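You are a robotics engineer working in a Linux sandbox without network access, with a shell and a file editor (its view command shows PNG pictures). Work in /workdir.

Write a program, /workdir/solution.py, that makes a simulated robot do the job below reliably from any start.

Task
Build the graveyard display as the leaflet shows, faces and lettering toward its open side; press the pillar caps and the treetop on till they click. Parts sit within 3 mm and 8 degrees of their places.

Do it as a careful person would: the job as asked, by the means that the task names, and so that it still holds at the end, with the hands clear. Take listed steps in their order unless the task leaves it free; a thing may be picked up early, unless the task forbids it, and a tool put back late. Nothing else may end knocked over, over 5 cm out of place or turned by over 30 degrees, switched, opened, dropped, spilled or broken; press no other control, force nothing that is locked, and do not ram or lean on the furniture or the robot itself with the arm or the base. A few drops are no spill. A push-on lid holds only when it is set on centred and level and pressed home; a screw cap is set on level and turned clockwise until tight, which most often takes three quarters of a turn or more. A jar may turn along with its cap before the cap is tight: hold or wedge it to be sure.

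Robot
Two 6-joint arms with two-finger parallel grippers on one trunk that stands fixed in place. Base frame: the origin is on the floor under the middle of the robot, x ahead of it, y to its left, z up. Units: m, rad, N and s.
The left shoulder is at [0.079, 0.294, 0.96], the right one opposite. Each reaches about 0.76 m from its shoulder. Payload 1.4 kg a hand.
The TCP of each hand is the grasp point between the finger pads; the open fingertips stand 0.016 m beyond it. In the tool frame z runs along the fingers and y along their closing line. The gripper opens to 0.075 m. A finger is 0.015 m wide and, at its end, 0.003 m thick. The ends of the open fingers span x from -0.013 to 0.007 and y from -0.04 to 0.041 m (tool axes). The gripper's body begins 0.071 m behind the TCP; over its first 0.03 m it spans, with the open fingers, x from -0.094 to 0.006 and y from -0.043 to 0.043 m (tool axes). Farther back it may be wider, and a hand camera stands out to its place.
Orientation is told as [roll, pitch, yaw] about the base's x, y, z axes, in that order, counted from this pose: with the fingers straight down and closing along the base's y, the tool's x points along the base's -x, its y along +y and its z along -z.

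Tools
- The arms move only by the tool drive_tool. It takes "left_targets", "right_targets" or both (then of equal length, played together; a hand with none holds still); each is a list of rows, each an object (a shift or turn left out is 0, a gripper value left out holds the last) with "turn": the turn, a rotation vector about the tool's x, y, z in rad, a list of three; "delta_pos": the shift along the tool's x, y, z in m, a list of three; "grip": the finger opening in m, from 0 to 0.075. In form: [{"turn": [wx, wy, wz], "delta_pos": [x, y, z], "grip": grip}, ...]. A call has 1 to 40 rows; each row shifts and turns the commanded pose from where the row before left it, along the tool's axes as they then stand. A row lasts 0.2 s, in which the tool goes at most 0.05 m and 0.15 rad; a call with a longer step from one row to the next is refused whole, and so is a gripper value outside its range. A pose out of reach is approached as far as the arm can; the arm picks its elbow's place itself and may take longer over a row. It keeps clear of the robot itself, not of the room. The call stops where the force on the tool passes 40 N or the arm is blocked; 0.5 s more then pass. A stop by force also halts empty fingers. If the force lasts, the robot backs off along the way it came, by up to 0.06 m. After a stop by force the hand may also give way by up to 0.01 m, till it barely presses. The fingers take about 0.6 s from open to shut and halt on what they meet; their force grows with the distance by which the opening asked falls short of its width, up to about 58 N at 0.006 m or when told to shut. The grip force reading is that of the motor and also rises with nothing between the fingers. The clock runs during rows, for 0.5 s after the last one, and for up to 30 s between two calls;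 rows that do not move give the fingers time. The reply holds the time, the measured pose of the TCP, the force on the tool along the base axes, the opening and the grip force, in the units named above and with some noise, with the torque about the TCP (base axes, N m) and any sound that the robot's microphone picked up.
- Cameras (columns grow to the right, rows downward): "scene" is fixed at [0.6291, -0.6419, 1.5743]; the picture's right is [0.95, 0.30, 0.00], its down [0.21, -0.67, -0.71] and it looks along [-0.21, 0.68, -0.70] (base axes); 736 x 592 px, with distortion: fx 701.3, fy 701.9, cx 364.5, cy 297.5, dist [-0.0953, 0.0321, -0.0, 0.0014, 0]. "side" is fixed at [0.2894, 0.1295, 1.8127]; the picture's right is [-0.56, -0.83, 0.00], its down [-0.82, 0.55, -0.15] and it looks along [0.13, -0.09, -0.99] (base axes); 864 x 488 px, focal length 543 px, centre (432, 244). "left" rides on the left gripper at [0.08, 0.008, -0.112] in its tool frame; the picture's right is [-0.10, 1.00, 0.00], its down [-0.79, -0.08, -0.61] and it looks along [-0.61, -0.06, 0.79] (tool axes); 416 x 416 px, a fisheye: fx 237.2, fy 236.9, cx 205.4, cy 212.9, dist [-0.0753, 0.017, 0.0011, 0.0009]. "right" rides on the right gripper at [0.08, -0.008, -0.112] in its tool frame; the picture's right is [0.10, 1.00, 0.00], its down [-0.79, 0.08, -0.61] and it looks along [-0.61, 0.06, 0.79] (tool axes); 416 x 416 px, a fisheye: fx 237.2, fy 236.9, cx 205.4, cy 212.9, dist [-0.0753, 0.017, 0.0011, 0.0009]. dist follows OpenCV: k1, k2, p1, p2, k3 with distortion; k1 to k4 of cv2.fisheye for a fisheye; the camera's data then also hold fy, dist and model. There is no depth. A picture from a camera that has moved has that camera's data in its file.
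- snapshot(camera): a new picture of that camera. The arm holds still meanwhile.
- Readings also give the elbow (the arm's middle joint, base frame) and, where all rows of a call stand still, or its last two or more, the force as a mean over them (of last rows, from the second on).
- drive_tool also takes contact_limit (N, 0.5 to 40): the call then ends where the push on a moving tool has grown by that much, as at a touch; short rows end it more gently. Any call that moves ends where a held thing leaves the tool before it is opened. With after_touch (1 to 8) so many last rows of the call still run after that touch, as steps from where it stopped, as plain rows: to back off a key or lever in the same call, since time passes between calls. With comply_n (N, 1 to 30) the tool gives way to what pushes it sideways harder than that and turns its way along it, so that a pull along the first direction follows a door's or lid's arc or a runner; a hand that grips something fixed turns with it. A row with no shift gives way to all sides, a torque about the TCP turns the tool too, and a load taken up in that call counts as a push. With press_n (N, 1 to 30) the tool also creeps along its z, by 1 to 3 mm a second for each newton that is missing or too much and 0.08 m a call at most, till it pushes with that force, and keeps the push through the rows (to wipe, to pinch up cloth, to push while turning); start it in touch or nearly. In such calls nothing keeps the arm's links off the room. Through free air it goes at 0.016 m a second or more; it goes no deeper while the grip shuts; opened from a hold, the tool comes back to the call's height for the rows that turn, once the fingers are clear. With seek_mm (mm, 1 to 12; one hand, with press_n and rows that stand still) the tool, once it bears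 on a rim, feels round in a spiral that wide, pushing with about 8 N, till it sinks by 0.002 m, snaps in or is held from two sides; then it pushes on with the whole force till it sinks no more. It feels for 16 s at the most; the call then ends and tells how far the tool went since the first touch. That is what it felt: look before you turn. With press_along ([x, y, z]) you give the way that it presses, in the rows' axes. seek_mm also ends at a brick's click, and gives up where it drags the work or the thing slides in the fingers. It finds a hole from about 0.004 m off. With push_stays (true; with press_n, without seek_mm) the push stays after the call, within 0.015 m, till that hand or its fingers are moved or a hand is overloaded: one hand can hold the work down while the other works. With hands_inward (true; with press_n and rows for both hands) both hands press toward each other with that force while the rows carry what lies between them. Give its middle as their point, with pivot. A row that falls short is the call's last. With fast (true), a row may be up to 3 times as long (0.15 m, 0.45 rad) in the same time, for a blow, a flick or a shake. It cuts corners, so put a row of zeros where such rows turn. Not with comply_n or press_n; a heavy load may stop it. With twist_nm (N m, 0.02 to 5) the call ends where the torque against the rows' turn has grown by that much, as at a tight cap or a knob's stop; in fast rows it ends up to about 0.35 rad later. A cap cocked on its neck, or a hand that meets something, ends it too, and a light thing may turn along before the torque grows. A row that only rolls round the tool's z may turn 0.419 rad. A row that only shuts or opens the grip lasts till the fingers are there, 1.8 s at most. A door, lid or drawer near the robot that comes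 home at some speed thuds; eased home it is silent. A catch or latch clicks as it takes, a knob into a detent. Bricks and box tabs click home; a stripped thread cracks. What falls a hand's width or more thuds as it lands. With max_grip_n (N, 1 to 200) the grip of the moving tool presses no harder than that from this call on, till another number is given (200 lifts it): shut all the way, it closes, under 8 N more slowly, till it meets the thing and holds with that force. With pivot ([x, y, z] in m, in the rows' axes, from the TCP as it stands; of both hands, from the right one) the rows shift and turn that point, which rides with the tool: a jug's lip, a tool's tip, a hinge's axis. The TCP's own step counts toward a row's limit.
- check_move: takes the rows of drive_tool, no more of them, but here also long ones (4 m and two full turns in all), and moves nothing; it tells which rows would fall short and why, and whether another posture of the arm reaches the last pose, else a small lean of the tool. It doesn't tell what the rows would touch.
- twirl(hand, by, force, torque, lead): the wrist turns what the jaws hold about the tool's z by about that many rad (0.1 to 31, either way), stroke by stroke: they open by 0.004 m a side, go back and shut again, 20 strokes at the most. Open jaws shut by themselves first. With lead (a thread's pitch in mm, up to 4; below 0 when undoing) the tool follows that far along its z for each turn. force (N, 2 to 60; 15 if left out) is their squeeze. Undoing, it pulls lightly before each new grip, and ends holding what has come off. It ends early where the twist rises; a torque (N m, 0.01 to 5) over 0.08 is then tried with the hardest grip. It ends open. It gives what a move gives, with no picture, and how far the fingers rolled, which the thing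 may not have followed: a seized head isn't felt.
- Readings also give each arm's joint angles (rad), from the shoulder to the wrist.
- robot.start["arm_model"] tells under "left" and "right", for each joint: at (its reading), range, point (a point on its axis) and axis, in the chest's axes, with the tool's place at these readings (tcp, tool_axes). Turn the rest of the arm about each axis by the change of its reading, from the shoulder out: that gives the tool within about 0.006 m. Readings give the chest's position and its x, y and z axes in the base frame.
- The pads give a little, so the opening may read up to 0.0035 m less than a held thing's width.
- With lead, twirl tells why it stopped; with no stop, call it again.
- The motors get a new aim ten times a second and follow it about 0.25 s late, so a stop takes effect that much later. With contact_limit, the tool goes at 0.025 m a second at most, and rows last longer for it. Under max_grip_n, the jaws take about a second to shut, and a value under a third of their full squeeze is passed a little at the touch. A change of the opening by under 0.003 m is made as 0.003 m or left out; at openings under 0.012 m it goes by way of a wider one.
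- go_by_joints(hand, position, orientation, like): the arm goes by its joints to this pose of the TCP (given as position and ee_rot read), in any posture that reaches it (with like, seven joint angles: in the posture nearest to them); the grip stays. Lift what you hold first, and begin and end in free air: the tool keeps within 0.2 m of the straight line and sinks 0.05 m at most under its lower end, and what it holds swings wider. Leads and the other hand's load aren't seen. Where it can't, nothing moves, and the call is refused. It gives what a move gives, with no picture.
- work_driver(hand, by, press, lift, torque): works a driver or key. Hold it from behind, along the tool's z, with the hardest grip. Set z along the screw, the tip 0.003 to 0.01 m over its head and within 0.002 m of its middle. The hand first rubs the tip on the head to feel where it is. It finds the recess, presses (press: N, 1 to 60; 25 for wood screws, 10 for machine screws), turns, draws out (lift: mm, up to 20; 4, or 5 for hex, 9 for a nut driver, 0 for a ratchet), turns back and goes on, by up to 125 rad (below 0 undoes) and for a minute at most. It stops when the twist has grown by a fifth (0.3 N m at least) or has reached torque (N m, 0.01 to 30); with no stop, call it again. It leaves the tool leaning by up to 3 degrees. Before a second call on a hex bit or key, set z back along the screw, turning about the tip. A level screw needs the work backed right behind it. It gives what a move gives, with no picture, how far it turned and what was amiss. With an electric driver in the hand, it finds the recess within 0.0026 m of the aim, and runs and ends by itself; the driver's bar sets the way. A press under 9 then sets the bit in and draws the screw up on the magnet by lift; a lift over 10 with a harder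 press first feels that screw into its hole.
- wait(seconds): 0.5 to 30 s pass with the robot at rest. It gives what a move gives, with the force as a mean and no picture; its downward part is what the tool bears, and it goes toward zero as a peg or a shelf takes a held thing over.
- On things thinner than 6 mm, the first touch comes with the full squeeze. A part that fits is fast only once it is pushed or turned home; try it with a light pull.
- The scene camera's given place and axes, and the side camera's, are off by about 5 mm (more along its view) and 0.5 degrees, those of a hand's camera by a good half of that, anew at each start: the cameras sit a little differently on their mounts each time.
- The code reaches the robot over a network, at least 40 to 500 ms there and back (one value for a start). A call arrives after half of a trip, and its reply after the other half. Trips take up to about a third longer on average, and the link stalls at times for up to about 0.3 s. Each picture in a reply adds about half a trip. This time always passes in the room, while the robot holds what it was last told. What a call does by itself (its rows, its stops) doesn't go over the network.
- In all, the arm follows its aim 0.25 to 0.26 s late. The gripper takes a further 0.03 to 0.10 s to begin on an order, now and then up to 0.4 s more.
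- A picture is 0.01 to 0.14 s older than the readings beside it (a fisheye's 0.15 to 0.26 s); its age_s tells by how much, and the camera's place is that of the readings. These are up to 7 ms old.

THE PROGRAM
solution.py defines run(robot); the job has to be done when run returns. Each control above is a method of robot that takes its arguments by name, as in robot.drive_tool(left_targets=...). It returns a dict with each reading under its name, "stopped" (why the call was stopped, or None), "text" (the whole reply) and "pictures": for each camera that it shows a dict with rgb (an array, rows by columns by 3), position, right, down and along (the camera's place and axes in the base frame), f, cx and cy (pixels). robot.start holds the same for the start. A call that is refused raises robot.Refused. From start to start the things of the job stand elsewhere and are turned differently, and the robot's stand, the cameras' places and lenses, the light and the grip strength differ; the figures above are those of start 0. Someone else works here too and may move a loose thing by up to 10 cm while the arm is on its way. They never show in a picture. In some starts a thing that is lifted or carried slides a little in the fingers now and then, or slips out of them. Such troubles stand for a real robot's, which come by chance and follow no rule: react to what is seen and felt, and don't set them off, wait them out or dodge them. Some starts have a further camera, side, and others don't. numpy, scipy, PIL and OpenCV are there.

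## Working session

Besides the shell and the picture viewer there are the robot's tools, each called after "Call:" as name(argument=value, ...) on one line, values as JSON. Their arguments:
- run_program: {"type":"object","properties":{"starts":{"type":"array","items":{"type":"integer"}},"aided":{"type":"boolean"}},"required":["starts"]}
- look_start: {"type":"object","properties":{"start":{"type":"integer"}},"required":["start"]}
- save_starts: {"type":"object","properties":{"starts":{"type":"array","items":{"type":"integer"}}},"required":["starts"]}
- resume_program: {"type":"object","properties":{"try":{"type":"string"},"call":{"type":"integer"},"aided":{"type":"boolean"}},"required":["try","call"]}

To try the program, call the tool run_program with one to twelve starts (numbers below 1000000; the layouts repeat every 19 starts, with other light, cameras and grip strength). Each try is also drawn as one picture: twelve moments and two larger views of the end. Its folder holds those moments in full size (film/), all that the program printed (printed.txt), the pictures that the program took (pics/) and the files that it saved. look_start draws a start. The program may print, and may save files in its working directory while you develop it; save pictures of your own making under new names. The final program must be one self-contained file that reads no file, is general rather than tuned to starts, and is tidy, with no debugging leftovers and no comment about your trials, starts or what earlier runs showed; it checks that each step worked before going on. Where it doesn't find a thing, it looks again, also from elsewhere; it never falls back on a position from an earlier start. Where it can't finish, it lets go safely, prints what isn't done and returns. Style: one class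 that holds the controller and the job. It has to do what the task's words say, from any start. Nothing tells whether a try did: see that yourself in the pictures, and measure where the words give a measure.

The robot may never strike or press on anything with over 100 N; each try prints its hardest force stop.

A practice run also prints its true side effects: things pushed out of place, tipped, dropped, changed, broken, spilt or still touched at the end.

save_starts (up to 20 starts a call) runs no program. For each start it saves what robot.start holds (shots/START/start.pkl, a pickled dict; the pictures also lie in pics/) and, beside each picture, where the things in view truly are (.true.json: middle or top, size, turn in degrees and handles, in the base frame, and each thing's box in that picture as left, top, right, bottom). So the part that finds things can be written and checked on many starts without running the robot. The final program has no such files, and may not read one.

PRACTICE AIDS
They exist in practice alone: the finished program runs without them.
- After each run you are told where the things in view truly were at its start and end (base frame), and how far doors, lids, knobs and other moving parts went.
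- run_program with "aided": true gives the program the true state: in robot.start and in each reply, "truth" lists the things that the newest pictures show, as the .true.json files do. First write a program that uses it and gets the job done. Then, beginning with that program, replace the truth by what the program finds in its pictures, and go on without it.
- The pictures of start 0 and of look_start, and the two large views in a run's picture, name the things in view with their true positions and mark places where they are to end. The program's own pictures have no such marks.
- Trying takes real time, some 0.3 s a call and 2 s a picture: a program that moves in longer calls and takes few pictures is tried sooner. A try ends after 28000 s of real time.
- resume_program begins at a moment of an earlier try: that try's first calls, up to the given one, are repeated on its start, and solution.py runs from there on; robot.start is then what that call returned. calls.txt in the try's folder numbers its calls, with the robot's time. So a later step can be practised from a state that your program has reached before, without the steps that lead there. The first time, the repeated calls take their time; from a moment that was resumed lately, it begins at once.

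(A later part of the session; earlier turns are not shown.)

Call:
run_program(starts=[1,2,3,12,20,21,96,98])

```text
start 1: the program ran to its end; ended at 854 s after 433 calls; force stops 0; side effects: none; picture: runs/065_start1/film.png
truly, at the start (base frame, m): display plinth middle [0.456, 0.021, 0.753], turned -91.0 degrees; stone pillar middle [0.563, 0.245, 0.772], turned 86.0 degrees; stone pillar middle [0.279, 0.262, 0.772], turned -115.0 degrees; stone pillar middle [0.284, 0.193, 0.772], turned 37.0 degrees; stone pillar middle [0.339, 0.22, 0.772], turned 169.0 degrees; fence panel middle [0.535, 0.205, 0.766], turned -90.0 degrees; fence panel middle [0.497, 0.205, 0.766], turned -90.0 degrees; fence panel middle [0.459, 0.205, 0.766], turned -90.0 degrees; headstone middle [0.567, -0.131, 0.767], turned 146.0 degrees; stone cross middle [0.5, -0.191, 0.773], turned -90.0 degrees; tree trunk middle [0.5, -0.245, 0.78], turned -90.0 degrees; moss mound middle [0.275, -0.075, 0.753], turned -167.0 degrees; orange model pumpkin middle [0.354, -0.195, 0.755], turned -104.0 degrees; yellow model pumpkin middle [0.636, -0.271, 0.752], turned 127.0 degrees; model ghost middle [0.391, -0.1, 0.76], turned 51.0 degrees; tiny doll middle [0.3, -0.212, 0.762], turned 9.0 degrees
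truly, at the end (base frame, m): display plinth middle [0.456, 0.021, 0.753], turned -91.0 degrees; stone pillar middle [0.64, 0.245, 0.749], turned 85.0 degrees; stone pillar middle [0.279, 0.262, 0.772], turned -115.0 degrees; stone pillar middle [0.284, 0.193, 0.772], turned 37.0 degrees; stone pillar middle [0.339, 0.22, 0.772], turned 169.0 degrees; fence panel middle [0.532, 0.205, 0.766], turned -90.0 degrees; fence panel middle [0.497, 0.205, 0.766], turned -90.0 degrees; fence panel middle [0.459, 0.205, 0.766], turned -90.0 degrees; headstone middle [0.567, -0.131, 0.767], turned 146.0 degrees; stone cross middle [0.5, -0.191, 0.773], turned -90.0 degrees; tree trunk middle [0.5, -0.245, 0.78], turned -90.0 degrees; moss mound middle [0.275, -0.075, 0.753], turned -167.0 degrees; orange model pumpkin middle [0.354, -0.195, 0.755], turned -104.0 degrees; yellow model pumpkin middle [0.636, -0.271, 0.752], turned 127.0 degrees; model ghost middle [0.391, -0.1, 0.76], turned 51.0 degrees; tiny doll middle [0.3, -0.212, 0.762], turned 9.0 degrees

start 2: the program ran to its end; ended at 718 s after 377 calls; force stops 0; side effects: none; picture: runs/065_start2/film.png
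truly, at the start (base frame, m): display plinth middle [0.498, 0.115, 0.753], turned -92.0 degrees; stone pillar middle [0.278, 0.394, 0.772], turned 77.0 degrees; stone pillar middle [0.293, 0.256, 0.772], turned 135.0 degrees; stone pillar middle [0.368, 0.201, 0.772], turned -70.0 degrees; stone pillar middle [0.356, 0.293, 0.772], turned 171.0 degrees; fence panel middle [0.535, 0.305, 0.766], turned -90.0 degrees; fence panel middle [0.497, 0.305, 0.766], turned -90.0 degrees; fence panel middle [0.459, 0.305, 0.766], turned -90.0 degrees; headstone middle [0.546, -0.015, 0.745], turned -30.0 degrees; stone cross middle [0.5, -0.091, 0.773], turned -90.0 degrees; tree trunk middle [0.5, -0.145, 0.78], turned -90.0 degrees; moss mound middle [0.307, 0.011, 0.753], turned -82.0 degrees; orange model pumpkin middle [0.304, 0.173, 0.755], turned -43.0 degrees; yellow model pumpkin middle [0.308, 0.062, 0.752], turned -43.0 degrees; model ghost middle [0.361, 0.032, 0.76], turned 139.0 degrees; tiny doll middle [0.287, -0.097, 0.762], turned 135.0 degrees
truly, at the end (base frame, m): display plinth middle [0.498, 0.115, 0.753], turned -92.0 degrees; stone pillar middle [0.278, 0.394, 0.772], turned 77.0 degrees; stone pillar middle [0.293, 0.256, 0.772], turned 135.0 degrees; stone pillar middle [0.368, 0.201, 0.772], turned -70.0 degrees; stone pillar middle [0.356, 0.293, 0.772], turned 171.0 degrees; fence panel middle [0.608, 0.31, 0.761], turned -90.0 degrees; fence panel middle [0.497, 0.306, 0.766], turned -90.0 degrees; fence panel middle [0.459, 0.305, 0.766], turned -90.0 degrees; headstone middle [0.546, -0.015, 0.745], turned -30.0 degrees; stone cross middle [0.5, -0.091, 0.773], turned -90.0 degrees; tree trunk middle [0.5, -0.145, 0.78], turned -90.0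 degrees; moss mound middle [0.307, 0.011, 0.753], turned -82.0 degrees; orange model pumpkin middle [0.304, 0.173, 0.755], turned -43.0 degrees; yellow model pumpkin middle [0.308, 0.062, 0.752], turned -43.0 degrees; model ghost middle [0.361, 0.032, 0.76], turned 139.0 degrees; tiny doll middle [0.287, -0.097, 0.762], turned 135.0 degrees

start 3: the program ran to its end; ended at 701 s after 343 calls; force stops 0; side effects: none; picture: runs/065_start3/film.png
truly, at the start (base frame, m): display plinth middle [0.494, 0.046, 0.753], turned -89.0 degrees; stone pillar middle [0.405, 0.186, 0.772], turned -5.0 degrees; stone pillar middle [0.285, 0.21, 0.772], turned -171.0 degrees; stone pillar middle [0.321, 0.288, 0.772], turned -166.0 degrees; stone pillar middle [0.267, 0.292, 0.772], turned 152.0 degrees; fence panel middle [0.535, 0.255, 0.766], turned -90.0 degrees; fence panel middle [0.497, 0.255, 0.766], turned -90.0 degrees; fence panel middle [0.459, 0.255, 0.766], turned -90.0 degrees; headstone middle [0.425, -0.131, 0.767], turned 92.0 degrees; stone cross middle [0.5, -0.141, 0.773], turned -90.0 degrees; tree trunk middle [0.5, -0.195, 0.78], turned -90.0 degrees; moss mound middle [0.274, -0.113, 0.753], turned -52.0 degrees; orange model pumpkin middle [0.325, -0.113, 0.755], turned -89.0 degrees; yellow model pumpkin middle [0.403, -0.198, 0.752], turned -156.0 degrees; model ghost middle [0.368, -0.076, 0.76], turned -90.0 degrees; tiny doll middle [0.572, -0.122, 0.762], turned -49.0 degrees
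truly, at the end (base frame, m): display plinth middle [0.494, 0.046, 0.753], turned -89.0 degrees; stone pillar middle [0.405, 0.186, 0.772], turned -5.0 degrees; stone pillar middle [0.285, 0.21, 0.772], turned -171.0 degrees; stone pillar middle [0.321, 0.288, 0.772], turned -166.0 degrees; stone pillar middle [0.267, 0.292, 0.772], turned 152.0 degrees; fence panel middle [0.523, 0.257, 0.756], turned -89.0 degrees; fence panel middle [0.5, 0.255, 0.766], turned -90.0 degrees; fence panel middle [0.459, 0.255, 0.766], turned -90.0 degrees; headstone middle [0.425, -0.131, 0.767], turned 92.0 degrees; stone cross middle [0.5, -0.141, 0.773], turned -90.0 degrees; tree trunk middle [0.5, -0.195, 0.78], turned -90.0 degrees; moss mound middle [0.274, -0.113, 0.753], turned -52.0 degrees; orange model pumpkin middle [0.325, -0.113, 0.755], turned -89.0 degrees; yellow model pumpkin middle [0.403, -0.198, 0.752], turned -156.0 degrees; model ghost middle [0.368, -0.076, 0.76], turned -90.0 degrees; tiny doll middle [0.572, -0.122, 0.762], turned -49.0 degrees

start 12: the program ran to its end; ended at 781 s after 391 calls; force stops 1, the hardest at 40 N; side effects: none; picture: runs/065_start12/film.png
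truly, at the start (base frame, m): display plinth middle [0.452, 0.124, 0.753], turned -89.0 degrees; stone pillar middle [0.404, 0.416, 0.772], turned 75.0 degrees; stone pillar middle [0.309, 0.263, 0.772], turned -4.0 degrees; stone pillar middle [0.606, 0.354, 0.772], turned -170.0 degrees; stone pillar middle [0.35, 0.243, 0.772], turned 163.0 degrees; fence panel middle [0.535, 0.305, 0.766], turned -90.0 degrees; fence panel middle [0.497, 0.305, 0.766], turned -90.0 degrees; fence panel middle [0.459, 0.305, 0.766], turned -90.0 degrees; headstone middle [0.521, -0.247, 0.767], turned 119.0 degrees; stone cross middle [0.5, -0.091, 0.773], turned -90.0 degrees; tree trunk middle [0.5, -0.145, 0.78], turned -90.0 degrees; moss mound middle [0.573, 0.123, 0.753], turned -12.0 degrees; orange model pumpkin middle [0.377, -0.045, 0.755], turned 12.0 degrees; yellow model pumpkin middle [0.571, 0.043, 0.752], turned -152.0 degrees; model ghost middle [0.304, -0.001, 0.76], turned -12.0 degrees; tiny doll middle [0.314, 0.182, 0.762], turned -76.0 degrees
truly, at the end (base frame, m): display plinth middle [0.452, 0.124, 0.753], turned -89.0 degrees; stone pillar middle [0.404, 0.416, 0.772], turned 75.0 degrees; stone pillar middle [0.309, 0.263, 0.772], turned -4.0 degrees; stone pillar middle [0.643, 0.357, 0.749], turned 171.0 degrees; stone pillar middle [0.35, 0.243, 0.772], turned 163.0 degrees; fence panel middle [0.532, 0.306, 0.766], turned -90.0 degrees; fence panel middle [0.497, 0.305, 0.766], turned -90.0 degrees; fence panel middle [0.459, 0.305, 0.766], turned -90.0 degrees; headstone middle [0.521, -0.247, 0.767], turned 119.0 degrees; stone cross middle [0.5, -0.091, 0.773], turned -90.0 degrees; tree trunk middle [0.5, -0.145, 0.78], turned -90.0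 degrees; moss mound middle [0.573, 0.123, 0.753], turned -12.0 degrees; orange model pumpkin middle [0.377, -0.045, 0.755], turned 12.0 degrees; yellow model pumpkin middle [0.571, 0.043, 0.752], turned -152.0 degrees; model ghost middle [0.304, -0.001, 0.76], turned -12.0 degrees; tiny doll middle [0.314, 0.182, 0.762], turned -76.0 degrees

start 20: the program ran to its end; ended at 797 s after 394 calls; force stops 0; side effects: none; picture: runs/065_start20/film.png
truly, at the start (base frame, m): display plinth middle [0.456, 0.021, 0.753], turned -91.0 degrees; stone pillar middle [0.563, 0.245, 0.772], turned 86.0 degrees; stone pillar middle [0.279, 0.262, 0.772], turned -115.0 degrees; stone pillar middle [0.284, 0.193, 0.772], turned 37.0 degrees; stone pillar middle [0.339, 0.22, 0.772], turned 169.0 degrees; fence panel middle [0.535, 0.205, 0.766], turned -90.0 degrees; fence panel middle [0.497, 0.205, 0.766], turned -90.0 degrees; fence panel middle [0.459, 0.205, 0.766], turned -90.0 degrees; headstone middle [0.567, -0.131, 0.767], turned 146.0 degrees; stone cross middle [0.5, -0.191, 0.773], turned -90.0 degrees; tree trunk middle [0.5, -0.245, 0.78], turned -90.0 degrees; moss mound middle [0.275, -0.075, 0.753], turned -167.0 degrees; orange model pumpkin middle [0.354, -0.195, 0.755], turned -104.0 degrees; yellow model pumpkin middle [0.636, -0.271, 0.752], turned 127.0 degrees; model ghost middle [0.391, -0.1, 0.76], turned 51.0 degrees; tiny doll middle [0.3, -0.212, 0.762], turned 9.0 degrees
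truly, at the end (base frame, m): display plinth middle [0.456, 0.021, 0.753], turned -91.0 degrees; stone pillar middle [0.626, 0.246, 0.749], turned 89.0 degrees; stone pillar middle [0.279, 0.262, 0.772], turned -115.0 degrees; stone pillar middle [0.284, 0.193, 0.772], turned 37.0 degrees; stone pillar middle [0.339, 0.22, 0.772], turned 169.0 degrees; fence panel middle [0.535, 0.204, 0.766], turned -90.0 degrees; fence panel middle [0.497, 0.205, 0.766], turned -90.0 degrees; fence panel middle [0.459, 0.205, 0.766], turned -90.0 degrees; headstone middle [0.567, -0.131, 0.767], turned 146.0 degrees; stone cross middle [0.5, -0.191, 0.773], turned -90.0 degrees; tree trunk middle [0.5, -0.245, 0.78], turned -90.0 degrees; moss mound middle [0.275, -0.075, 0.753], turned -167.0 degrees; orange model pumpkin middle [0.354, -0.195, 0.755], turned -104.0 degrees; yellow model pumpkin middle [0.636, -0.271, 0.752], turned 127.0 degrees; model ghost middle [0.391, -0.1, 0.76], turned 51.0 degrees; tiny doll middle [0.3, -0.212, 0.762], turned 9.0 degrees

start 21: the program ran to its end; ended at 796 s after 386 calls; force stops 0; side effects: none; picture: runs/065_start21/film.png
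truly, at the start (base frame, m): display plinth middle [0.498, 0.115, 0.753], turned -92.0 degrees; stone pillar middle [0.278, 0.394, 0.772], turned 77.0 degrees; stone pillar middle [0.293, 0.256, 0.772], turned 135.0 degrees; stone pillar middle [0.368, 0.201, 0.772], turned -70.0 degrees; stone pillar middle [0.356, 0.293, 0.772], turned 171.0 degrees; fence panel middle [0.535, 0.305, 0.766], turned -90.0 degrees; fence panel middle [0.497, 0.305, 0.766], turned -90.0 degrees; fence panel middle [0.459, 0.305, 0.766], turned -90.0 degrees; headstone middle [0.546, -0.015, 0.745], turned -30.0 degrees; stone cross middle [0.5, -0.091, 0.773], turned -90.0 degrees; tree trunk middle [0.5, -0.145, 0.78], turned -90.0 degrees; moss mound middle [0.307, 0.011, 0.753], turned -82.0 degrees; orange model pumpkin middle [0.304, 0.173, 0.755], turned -43.0 degrees; yellow model pumpkin middle [0.308, 0.062, 0.752], turned -43.0 degrees; model ghost middle [0.361, 0.032, 0.76], turned 139.0 degrees; tiny doll middle [0.287, -0.097, 0.762], turned 135.0 degrees
truly, at the end (base frame, m): display plinth middle [0.498, 0.115, 0.753], turned -92.0 degrees; stone pillar middle [0.278, 0.394, 0.772], turned 77.0 degrees; stone pillar middle [0.293, 0.256, 0.772], turned 135.0 degrees; stone pillar middle [0.368, 0.201, 0.772], turned -70.0 degrees; stone pillar middle [0.356, 0.293, 0.772], turned 171.0 degrees; fence panel middle [0.583, 0.311, 0.742], turned -96.0 degrees; fence panel middle [0.497, 0.305, 0.766], turned -90.0 degrees; fence panel middle [0.459, 0.305, 0.766], turned -90.0 degrees; headstone middle [0.546, -0.015, 0.745], turned -30.0 degrees; stone cross middle [0.5, -0.091, 0.773], turned -90.0 degrees; tree trunk middle [0.5, -0.145, 0.78], turned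 -90.0 degrees; moss mound middle [0.307, 0.011, 0.753], turned -82.0 degrees; orange model pumpkin middle [0.304, 0.173, 0.755], turned -43.0 degrees; yellow model pumpkin middle [0.308, 0.062, 0.752], turned -43.0 degrees; model ghost middle [0.361, 0.032, 0.76], turned 139.0 degrees; tiny doll middle [0.287, -0.097, 0.762], turned 135.0 degrees

start 96: the program ran to its end; ended at 882 s after 442 calls; force stops 0; side effects: none; picture: runs/065_start96/film.png
truly, at the start (base frame, m): display plinth middle [0.456, 0.021, 0.753], turned -91.0 degrees; stone pillar middle [0.563, 0.245, 0.772], turned 86.0 degrees; stone pillar middle [0.279, 0.262, 0.772], turned -115.0 degrees; stone pillar middle [0.284, 0.193, 0.772], turned 37.0 degrees; stone pillar middle [0.339, 0.22, 0.772], turned 169.0 degrees; fence panel middle [0.535, 0.205, 0.766], turned -90.0 degrees; fence panel middle [0.497, 0.205, 0.766], turned -90.0 degrees; fence panel middle [0.459, 0.205, 0.766], turned -90.0 degrees; headstone middle [0.567, -0.131, 0.767], turned 146.0 degrees; stone cross middle [0.5, -0.191, 0.773], turned -90.0 degrees; tree trunk middle [0.5, -0.245, 0.78], turned -90.0 degrees; moss mound middle [0.275, -0.075, 0.753], turned -167.0 degrees; orange model pumpkin middle [0.354, -0.195, 0.755], turned -104.0 degrees; yellow model pumpkin middle [0.636, -0.271, 0.752], turned 127.0 degrees; model ghost middle [0.391, -0.1, 0.76], turned 51.0 degrees; tiny doll middle [0.3, -0.212, 0.762], turned 9.0 degrees
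truly, at the end (base frame, m): display plinth middle [0.456, 0.021, 0.753], turned -91.0 degrees; stone pillar middle [0.622, 0.246, 0.749], turned 91.0 degrees; stone pillar middle [0.279, 0.262, 0.772], turned -115.0 degrees; stone pillar middle [0.284, 0.193, 0.772], turned 37.0 degrees; stone pillar middle [0.339, 0.22, 0.772], turned 169.0 degrees; fence panel middle [0.538, 0.204, 0.766], turned -90.0 degrees; fence panel middle [0.494, 0.206, 0.766], turned -90.0 degrees; fence panel middle [0.459, 0.205, 0.766], turned -90.0 degrees; headstone middle [0.567, -0.131, 0.767], turned 146.0 degrees; stone cross middle [0.5, -0.191, 0.773], turned -90.0 degrees; tree trunk middle [0.5, -0.245, 0.78], turned -90.0 degrees; moss mound middle [0.275, -0.075, 0.753], turned -167.0 degrees; orange model pumpkin middle [0.354, -0.195, 0.755], turned -104.0 degrees; yellow model pumpkin middle [0.636, -0.271, 0.752], turned 127.0 degrees; model ghost middle [0.391, -0.1, 0.76], turned 51.0 degrees; tiny doll middle [0.3, -0.212, 0.762], turned 9.0 degrees

start 98: the program ran to its end; ended at 752 s after 398 calls; force stops 0; side effects: none; picture: runs/065_start98/film.png
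truly, at the start (base frame, m): display plinth middle [0.494, 0.046, 0.753], turned -89.0 degrees; stone pillar middle [0.405, 0.186, 0.772], turned -5.0 degrees; stone pillar middle [0.285, 0.21, 0.772], turned -171.0 degrees; stone pillar middle [0.321, 0.288, 0.772], turned -166.0 degrees; stone pillar middle [0.267, 0.292, 0.772], turned 152.0 degrees; fence panel middle [0.535, 0.255, 0.766], turned -90.0 degrees; fence panel middle [0.497, 0.255, 0.766], turned -90.0 degrees; fence panel middle [0.459, 0.255, 0.766], turned -90.0 degrees; headstone middle [0.425, -0.131, 0.767], turned 92.0 degrees; stone cross middle [0.5, -0.141, 0.773], turned -90.0 degrees; tree trunk middle [0.5, -0.195, 0.78], turned -90.0 degrees; moss mound middle [0.274, -0.113, 0.753], turned -52.0 degrees; orange model pumpkin middle [0.325, -0.113, 0.755], turned -89.0 degrees; yellow model pumpkin middle [0.403, -0.198, 0.752], turned -156.0 degrees; model ghost middle [0.368, -0.076, 0.76], turned -90.0 degrees; tiny doll middle [0.572, -0.122, 0.762], turned -49.0 degrees
truly, at the end (base frame, m): display plinth middle [0.494, 0.046, 0.753], turned -89.0 degrees; stone pillar middle [0.405, 0.186, 0.772], turned -5.0 degrees; stone pillar middle [0.285, 0.21, 0.772], turned -171.0 degrees; stone pillar middle [0.321, 0.288, 0.772], turned -166.0 degrees; stone pillar middle [0.267, 0.292, 0.772], turned 152.0 degrees; fence panel middle [0.535, 0.255, 0.766], turned -90.0 degrees; fence panel middle [0.497, 0.255, 0.766], turned -90.0 degrees; fence panel middle [0.459, 0.255, 0.766], turned -90.0 degrees; headstone middle [0.425, -0.131, 0.767], turned 92.0 degrees; stone cross middle [0.5, -0.141, 0.773], turned -90.0 degrees; tree trunk middle [0.5, -0.195, 0.78], turned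 -90.0 degrees; moss mound middle [0.274, -0.113, 0.753], turned -52.0 degrees; orange model pumpkin middle [0.325, -0.113, 0.755], turned -89.0 degrees; yellow model pumpkin middle [0.403, -0.198, 0.752], turned -156.0 degrees; model ghost middle [0.368, -0.076, 0.76], turned -90.0 degrees; tiny doll middle [0.572, -0.122, 0.762], turned -49.0 degrees
```

```bash
cd /workdir; grep -h RESULT runs/065_start*/printed.txt | sed 's/  */ /g' | cut -d' ' -f3- | sort | cut -c1-140
```

```text
- 19 top 10.9 g0 [4.8 54.4] stops 8 last [10.9 78.5 99.7 92.8 13.0] FAIL the fence does not go in
A 19 top 3.2 g0 [2.1 0.0] stops 0 last [3.2 13.3 13.3 8.5 2.0] FAIL the fence has slipped out of the fingers
A 19 top 7.4 g0 [4.6 14.0] stops 0 last [2.7 2.9 14.2 3.6 10.0] slip [0.9 2.2 1.2]
A 19 top 7.4 g0 [4.7 15.5] stops 0 last [2.7 1.9 17.4 4.6 10.0] slip [-0.4 1.0 0.9]
A 19 top 7.4 g0 [4.8 18.3] stops 0 last [4.8 5.2 17.0 8.8 13.0] slip [-0.0 0.6 0.5]
A 19 top 8.1 g0 [4.6 19.9] stops 0 last [5.5 9.8 17.1 8.1 15.0] slip [-0.4 0.9 0.6]
A 19 top 8.1 g0 [4.6 21.6] stops 0 last [5.5 14.2 26.9 16.6 15.0] slip [-0.7 1.8 1.6]
A 19 top 8.1 g0 [4.7 16.6] stops 0 last [6.9 25.9 29.8 23.0 17.0] slip [-0.6 1.1 -0.5]
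A 19 top 8.8 g0 [5.1 22.2] stops 0 last [8.8 29.8 31.2 27.7 10.0] slip [0.1 -1.6 1.2]
A 26 top 11.6 g0 [5.9 30.1] stops 5 last [11.6 61.8 73.3 70.8 14.0] slip [-0.1 1.3 -1.7]
A 26 top 6.0 g0 [5.1 18.8] stops 0 last [4.8 11.4 29.9 19.3 11.0] slip [-1.9 2.6 -1.8]
A 26 top 7.4 g0 [5.3 22.0] stops 0 last [6.2 16.9 27.8 19.8 15.0] slip [-0.1 2.8 -2.1]
A 26 top 7.4 g0 [5.4 21.4] stops 0 last [2.0 -2.3 15.9 5.2 15.0] slip [0.9 5.4 2.8]
A 26 top 7.4 g0 [5.7 25.7] stops 0 last [5.5 10.5 22.7 15.2 14.0] slip [-0.1 2.4 1.3]
A 26 top 7.4 g0 [6.0 25.7] stops 0 last [6.2 11.5 23.5 15.8 15.0] slip [1.4 4.4 1.6]
A 26 top 8.8 g0 [6.5 46.6] stops 0 last [6.9 20.2 34.3 26.5 18.0] slip [-1.2 3.1 -2.5]
A 26 top 9.5 g0 [5.8 32.1] stops 0 last [2.7 2.3 16.0 5.9 13.0] slip [0.6 2.7 3.0]
B 19 top 10.2 g0 [3.7 54.5] stops 0 last [10.2 43.6 50.2 46.2 12.0] slip [0.0 3.7 1.1]
B 19 top 10.2 g0 [4.4 53.8] stops 0 last [10.2 35.1 36.7 32.1 12.0] slip [-0.2 1.2 0.3]
B 19 top 10.2 g0 [4.8 50.7] stops 0 last [10.2 46.4 55.9 46.7 12.0] slip [0.0 -0.3 1.3]
B 19 top 10.2 g0 [5.0 49.1] stops 2 last [10.2 17.2 21.3 15.8 12.0] slip [0.1 0.9 2.1]
B 19 top 10.9 g0 [4.2 53.6] stops 0 last [10.9 40.8 50.4 41.6 13.0] slip [-1.0 3.5 1.0]
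B 19 top 10.9 g0 [4.5 51.0] stops 3 last [10.9 47.4 57.8 51.1 13.0] slip [0.1 2.4 2.0]
B 19 top 8.8 g0 [4.6 54.2] stops 0 last [8.8 38.9 43.4 39.2 10.0] slip [-0.4 1.2 2.3]
B 19 top 9.5 g0 [4.7 54.6] stops 0 last [9.5 37.2 43.0 36.3 11.0] slip [-0.5 0.8 -0.3]
B 26 top 0.0 g0 [0.0 0.0] stops 0 last FAIL the arm did not get through
B 26 top 0.0 g0 [0.0 0.0] stops 0 last FAIL the fingers do not get to the fence
B 26 top 10.9 g0 [6.6 53.4] stops 3 last [10.9 55.2 70.0 64.5 13.0] slip [2.7 3.8 -2.3]
B 26 top 11.6 g0 [3.9 53.8] stops 3 last [11.6 61.8 77.1 73.7 14.0] slip [4.6 12.1 8.7]
B 26 top 11.6 g0 [5.3 50.7] stops 7 last [11.6 -8.1 3.7 0.1 14.0] slip [0.1 3.4 1.7]
B 26 top 11.6 g0 [5.7 53.6] stops 4 last [11.6 -8.5 5.3 0.4 14.0] slip [-0.1 1.4 1.6]
B 26 top 11.6 g0 [6.0 54.5] stops 6 last [11.6 -8.2 2.8 0.3 14.0] slip [0.3 0.5 -1.3]
B 26 top 9.5 g0 [5.3 49.8] stops 3 last [9.5 22.2 24.9 23.1 11.0] FAIL the fence has slipped out of the fingers
C 19 top 10.2 g0 [4.2 53.9] stops 0 last [10.2 28.3 30.8 26.9 12.0] slip [-1.1 3.8 1.2]
C 19 top 10.2 g0 [4.7 51.1] stops 2 last [10.2 39.3 41.9 36.2 12.0] slip [-0.9 1.3 2.5]
C 19 top 10.9 g0 [4.3 49.7] stops 2 last [10.9 43.4 45.8 40.2 13.0] slip [0.4 2.2 -0.9]
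C 19 top 10.9 g0 [4.3 53.6] stops 0 last [10.9 49.8 50.5 42.6 13.0] slip [-0.4 0.4 -0.4]
C 19 top 11.6 g0 [4.4 54.1] stops 3 last [11.6 49.9 57.6 52.0 14.0] slip [0.0 1.3 -1.5]
C 19 top 9.5 g0 [3.9 54.2] stops 0 last [9.5 34.8 42.8 38.5 11.0] slip [-0.9 2.2 0.6]
C 19 top 9.5 g0 [4.4 51.1] stops 0 last [9.5 34.5 33.7 27.9 11.0] slip [-0.2 3.5 1.3]
C 19 top 9.5 g0 [4.5 54.7] stops 0 last [9.5 33.1 39.3 35.1 11.0] slip [-1.0 1.9 1.4]
C 26 top 11.6 g0 [4.1 54.2] stops 3 last [11.6 60.2 75.1 69.5 14.0] slip [0.5 6.3 2.9]
C 26 top 11.6 g0 [5.3 54.2] stops 5 last [11.6 -8.5 6.5 3.4 14.0] slip [0.6 4.3 3.0]
C 26 top 11.6 g0 [5.4 53.6] stops 4 last [11.6 -7.1 2.8 -0.1 14.0] slip [-1.1 2.6 0.7]
C 26 top 11.6 g0 [5.5 51.2] stops 7 last [11.6 -8.7 4.3 1.3 14.0] slip [0.3 3.1 1.6]
C 26 top 11.6 g0 [5.6 50.2] stops 6 last [11.6 -8.1 4.4 1.1 14.0] slip [0.9 2.9 -0.9]
C 26 top 11.6 g0 [5.8 53.9] stops 5 last [11.6 -9.8 3.8 0.4 14.0] slip [0.0 3.7 -1.6]
C 26 top 11.6 g0 [6.0 53.6] stops 5 last [11.6 -8.7 2.9 0.3 14.0] slip [0.9 2.5 2.3]
C 26 top 11.6 g0 [6.2 50.8] stops 6 last [11.6 -8.3 4.0 1.0 14.0] slip [0.3 3.4 -4.1]
D 19 top 6.7 g0 [4.6 15.4] stops 0 last [6.7 25.4 28.4 22.4 7.0] slip [-0.6 2.3 3.1]
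D 19 top 7.4 g0 [3.9 13.1] stops 0 last [7.4 43.5 49.1 39.7 8.0] slip [-0.4 3.5 0.9]
D 19 top 7.4 g0 [4.5 21.7] stops 0 last [7.4 46.7 46.3 40.8 8.0] slip [0.6 3.1 2.3]
D 19 top 7.4 g0 [4.6 18.5] stops 0 last [7.4 49.3 56.6 46.5 8.0] slip [0.8 1.7 2.0]
D 19 top 8.1 g0 [4.6 20.1] stops 1 last [8.1 51.2 55.6 47.5 9.0] slip [-1.1 -0.7 -4.2]
D 19 top 8.1 g0 [4.6 20.2] stops 0 last [8.1 53.2 56.4 48.7 9.0] slip [-1.0 1.9 1.9]
D 19 top 8.8 g0 [4.8 15.3] stops 2 last [8.8 44.3 43.9 38.8 10.0] slip [-4.0 2.1 -0.5]
D 19 top 9.5 g0 [4.7 21.8] stops 2 last [9.5 57.8 59.1 50.2 11.0] slip [0.2 0.7 -1.2]
D 26 top 10.9 g0 [6.6 49.3] stops 9 last [10.9 58.1 66.6 64.7 13.0] slip [2.3 4.0 -1.9]
D 26 top 7.4 g0 [5.1 22.0] stops 0 last [7.4 34.2 42.4 34.7 8.0] slip [1.4 4.5 3.9]
D 26 top 8.1 g0 [5.3 24.2] stops 4 last [8.1 57.3 63.4 59.7 9.0] slip [3.8 9.2 6.4]
D 26 top 8.8 g0 [5.7 27.7] stops 4 last [8.8 50.0 52.9 47.9 10.0] slip [2.7 2.1 3.5]
D 26 top 8.8 g0 [6.1 50.3] stops 7 last [8.8 61.4 61.9 60.5 10.0] FAIL the fence has slipped out of the fingers
D 26 top 9.5 g0 [5.5 25.8] stops 8 last [9.5 56.1 65.4 60.6 11.0] slip [2.9 6.0 6.4]
D 26 top 9.5 g0 [5.6 24.6] stops 7 last [9.5 64.1 74.7 71.5 11.0] slip [-0.7 2.6 -0.9]
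D 26 top 9.5 g0 [6.1 49.6] stops 7 last [9.5 -3.5 3.4 0.8 11.0] FAIL the fence has slipped out of the fingers
E 19 top 10.2 g0 [4.1 53.5] stops 8 last [10.2 73.8 79.6 74.4 12.0] slip [0.1 1.2 0.1]
E 19 top 10.9 g0 [4.3 50.2] stops 10 last [10.9 83.1 89.4 83.4 13.0] slip [-1.5 2.4 1.4]
E 19 top 10.9 g0 [4.4 51.0] stops 11 last [10.9 82.1 85.8 81.0 13.0] slip [0.5 2.3 1.3]
E 19 top 10.9 g0 [4.6 53.8] stops 9 last [10.9 78.8 91.7 86.1 13.0] slip [-1.6 -0.8 -4.8]
E 19 top 10.9 g0 [4.8 54.4] stops 8 last [10.9 78.5 99.7 92.8 13.0] slip [1.4 -0.7 -4.4]
E 19 top 10.9 g0 [5.0 54.1] stops 11 last [10.9 77.6 72.9 66.5 13.0] slip [0.6 -0.4 -1.3]
E 19 top 11.6 g0 [4.4 51.3] stops 12 last [11.6 84.0 91.8 84.9 14.0] slip [1.1 0.4 -0.1]
E 19 top 11.6 g0 [4.4 54.0] stops 12 last [11.6 89.9 98.0 90.5 14.0] slip [-0.4 1.1 -0.4]
E 26 top 11.6 g0 [4.6 53.8] stops 10 last [11.6 84.5 108.4 102.5 14.0] slip [0.1 4.6 2.4]
E 26 top 11.6 g0 [5.1 53.5] stops 12 last [11.6 -8.4 4.6 0.3 14.0] slip [1.1 4.1 2.3]
E 26 top 11.6 g0 [5.1 54.3] stops 10 last [11.6 -8.4 3.6 0.3 14.0] slip [-0.6 3.9 1.6]
E 26 top 11.6 g0 [5.3 51.5] stops 13 last [11.6 -8.4 4.1 -0.0 14.0] slip [0.4 4.2 0.9]
E 26 top 11.6 g0 [5.5 51.5] stops 13 last [11.6 -8.1 4.6 0.5 14.0] slip [0.6 3.7 1.7]
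E 26 top 11.6 g0 [5.6 50.2] stops 12 last [11.6 -8.4 6.5 1.0 14.0] slip [-0.6 2.6 2.0]
E 26 top 11.6 g0 [5.6 54.0] stops 11 last [11.6 -8.8 5.1 1.4 14.0] slip [0.8 2.2 2.6]
E 26 top 11.6 g0 [6.1 54.2] stops 13 last [11.6 -9.1 3.0 0.1 14.0] slip [-0.3 -0.2 0.8]
```

```bash
cd /workdir && grep -l 'RESULT A 19 top 3.2' runs/065*/printed.txt | while read f; do echo $f; grep -B9 -A8 'RESULT A 19 top 3.2' $f | sed 's/  */ /g' | cut -c1-130; done; grep -h pinched runs/065*/printed.txt | sed 's/  */ /g' | head -30
```

```text
runs/065_start3/printed.txt
324 fence q0.75 s1.5 b0.19 
324 PLACED slot 3 [-210.0 6.1 0.0 -0.9 0.0 -1.1] True
324 TRIAL ('A', 2.2, 0) 19 tilt 10
326 fence q0.54 s4.4 b0.65 
330 pinched [1.2 -0.1 -0.1 -0.0 -0.1 0.0] 2.1 0.0
330 grip 2.1 of 4.0, 0.0 N
331 pull 2.5 lat 0.4 gap 2.1 sq 0.0 out 8.3 up 4.8
332 pull 3.2 lat 0.5 gap 2.1 sq 0.0 out 13.3 up 13.3
333 shut gap 0.0 sq 39.4
335 RESULT A 19 top 3.2 g0 [2.1 0.0] stops 0 last [3.2 13.3 13.3 8.5 2.0] FAIL the fence has slipped out of the fingers
336 TRIAL ('B', 1.0, 0) 26 tilt 10
338 fence q0.79 s3.2 b0.42 
341 RESULT B 26 top 0.0 g0 [0.0 0.0] stops 0 last FAIL the fingers do not get to the fence
Not done: yellow pumpkin, orange pumpkin, mound, cross, headstone, doll, ghost, trunk, back left pillar, back right pillar, front 




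42 pinched [-3.8 -0.1 -0.7 0.0 1.1 0.6] 4.1000000000000005 53.5
79 pinched [-4.8 0.1 2.5 0.3 0.9 1.1] 4.6 53.8
118 pinched [-5.8 1.1 3.7 0.3 1.1 1.5] 3.9 53.8
170 pinched [-4.9 0.3 1.7 0.5 1.3 1.4] 5.1000000000000005 18.8
206 pinched [0.1 0.0 0.3 0.3 -0.2 0.4] 4.8 18.3
244 pinched [-1.9 0.5 -0.3 0.1 0.4 0.5] 4.6 18.5
274 pinched [0.4 0.4 -0.3 -0.0 0.3 0.7] 5.7 27.7
334 pinched [-5.2 0.6 0.7 0.2 1.4 0.8] 3.7 54.5
368 pinched [-6.2 1.6 2.3 0.3 1.4 1.5] 4.1000000000000005 54.2
404 pinched [-5.9 0.3 0.5 0.0 1.3 0.7] 3.9 54.2
42 pinched [-4.0 0.6 -0.5 0.0 1.2 0.4] 4.6 20.2
74 pinched [1.2 -0.3 0.5 0.0 0.2 -0.2] 5.6 24.6
107 pinched [-5.3 0.5 0.0 0.1 1.6 -1.0] 5.6 50.2
151 pinched [-0.1 0.0 0.1 -0.1 0.1 0.4] 5.0 49.1
189 pinched [-3.9 -0.4 -1.2 -0.1 1.5 0.3] 4.6 19.9
229 pinched [-3.8 0.6 0.5 0.2 1.3 0.6] 5.6 50.2
265 pinched [-8.9 1.1 -0.1 0.2 2.4 0.7] 4.3 50.2
301 pinched [1.0 -0.1 0.5 -0.2 0.1 -0.5] 5.8999999999999995 30.1
340 pinched [-6.0 -0.3 0.0 0.1 1.4 -0.6] 4.3 49.7
375 pinched [-4.6 0.3 1.1 -0.2 1.2 -0.7] 5.3 49.8
43 pinched [-3.8 0.3 -0.1 -0.3 0.9 0.9] 6.1000000000000005 49.6
65 pinched [-4.8 0.6 0.1 -0.1 1.6 0.6] 4.3 53.6
108 pinched [-4.8 -0.2 -0.2 -0.1 1.8 -0.1] 4.7 16.6
147 pinched [-0.3 0.0 -0.0 -0.0 0.1 -0.1] 5.0 54.1
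185 pinched [-1.8 0.1 1.5 0.0 1.0 -0.9] 5.8 53.9
224 pinched [-2.8 -0.2 0.1 0.2 1.0 -0.7] 6.5 46.6
267 pinched [-0.2 0.0 0.0 0.1 0.1 -0.2] 6.1000000000000005 54.2
305 pinched [-5.5 -0.2 -1.1 -0.2 1.5 0.6] 4.7 54.6
348 pinched [0.5 0.1 -0.4 -0.1 0.1 -0.3] 4.7 21.8
43 pinched [-6.3 1.0 -0.6 0.3 1.4 0.7] 4.5 21.7
```

```bash
cd /workdir && ls && wc -l src/*
```

```text
pics
runs
shots
solution.py
src
start0
tmp
tools
     6 src/_head.txt
   105 src/a_geometry.py
   121 src/b_shapes.py
   232 src/b_things.py
   283 src/c_vision.py
   173 src/c_vision2.py
   115 src/d_arms.py
   201 src/d_grasps.py
   431 src/e_core.py
   334 src/f_find.py
   349 src/g_plan.py
   454 src/h_handle.py
   249 src/i_job.py
     4 src/z_run.py
  3057 total
```

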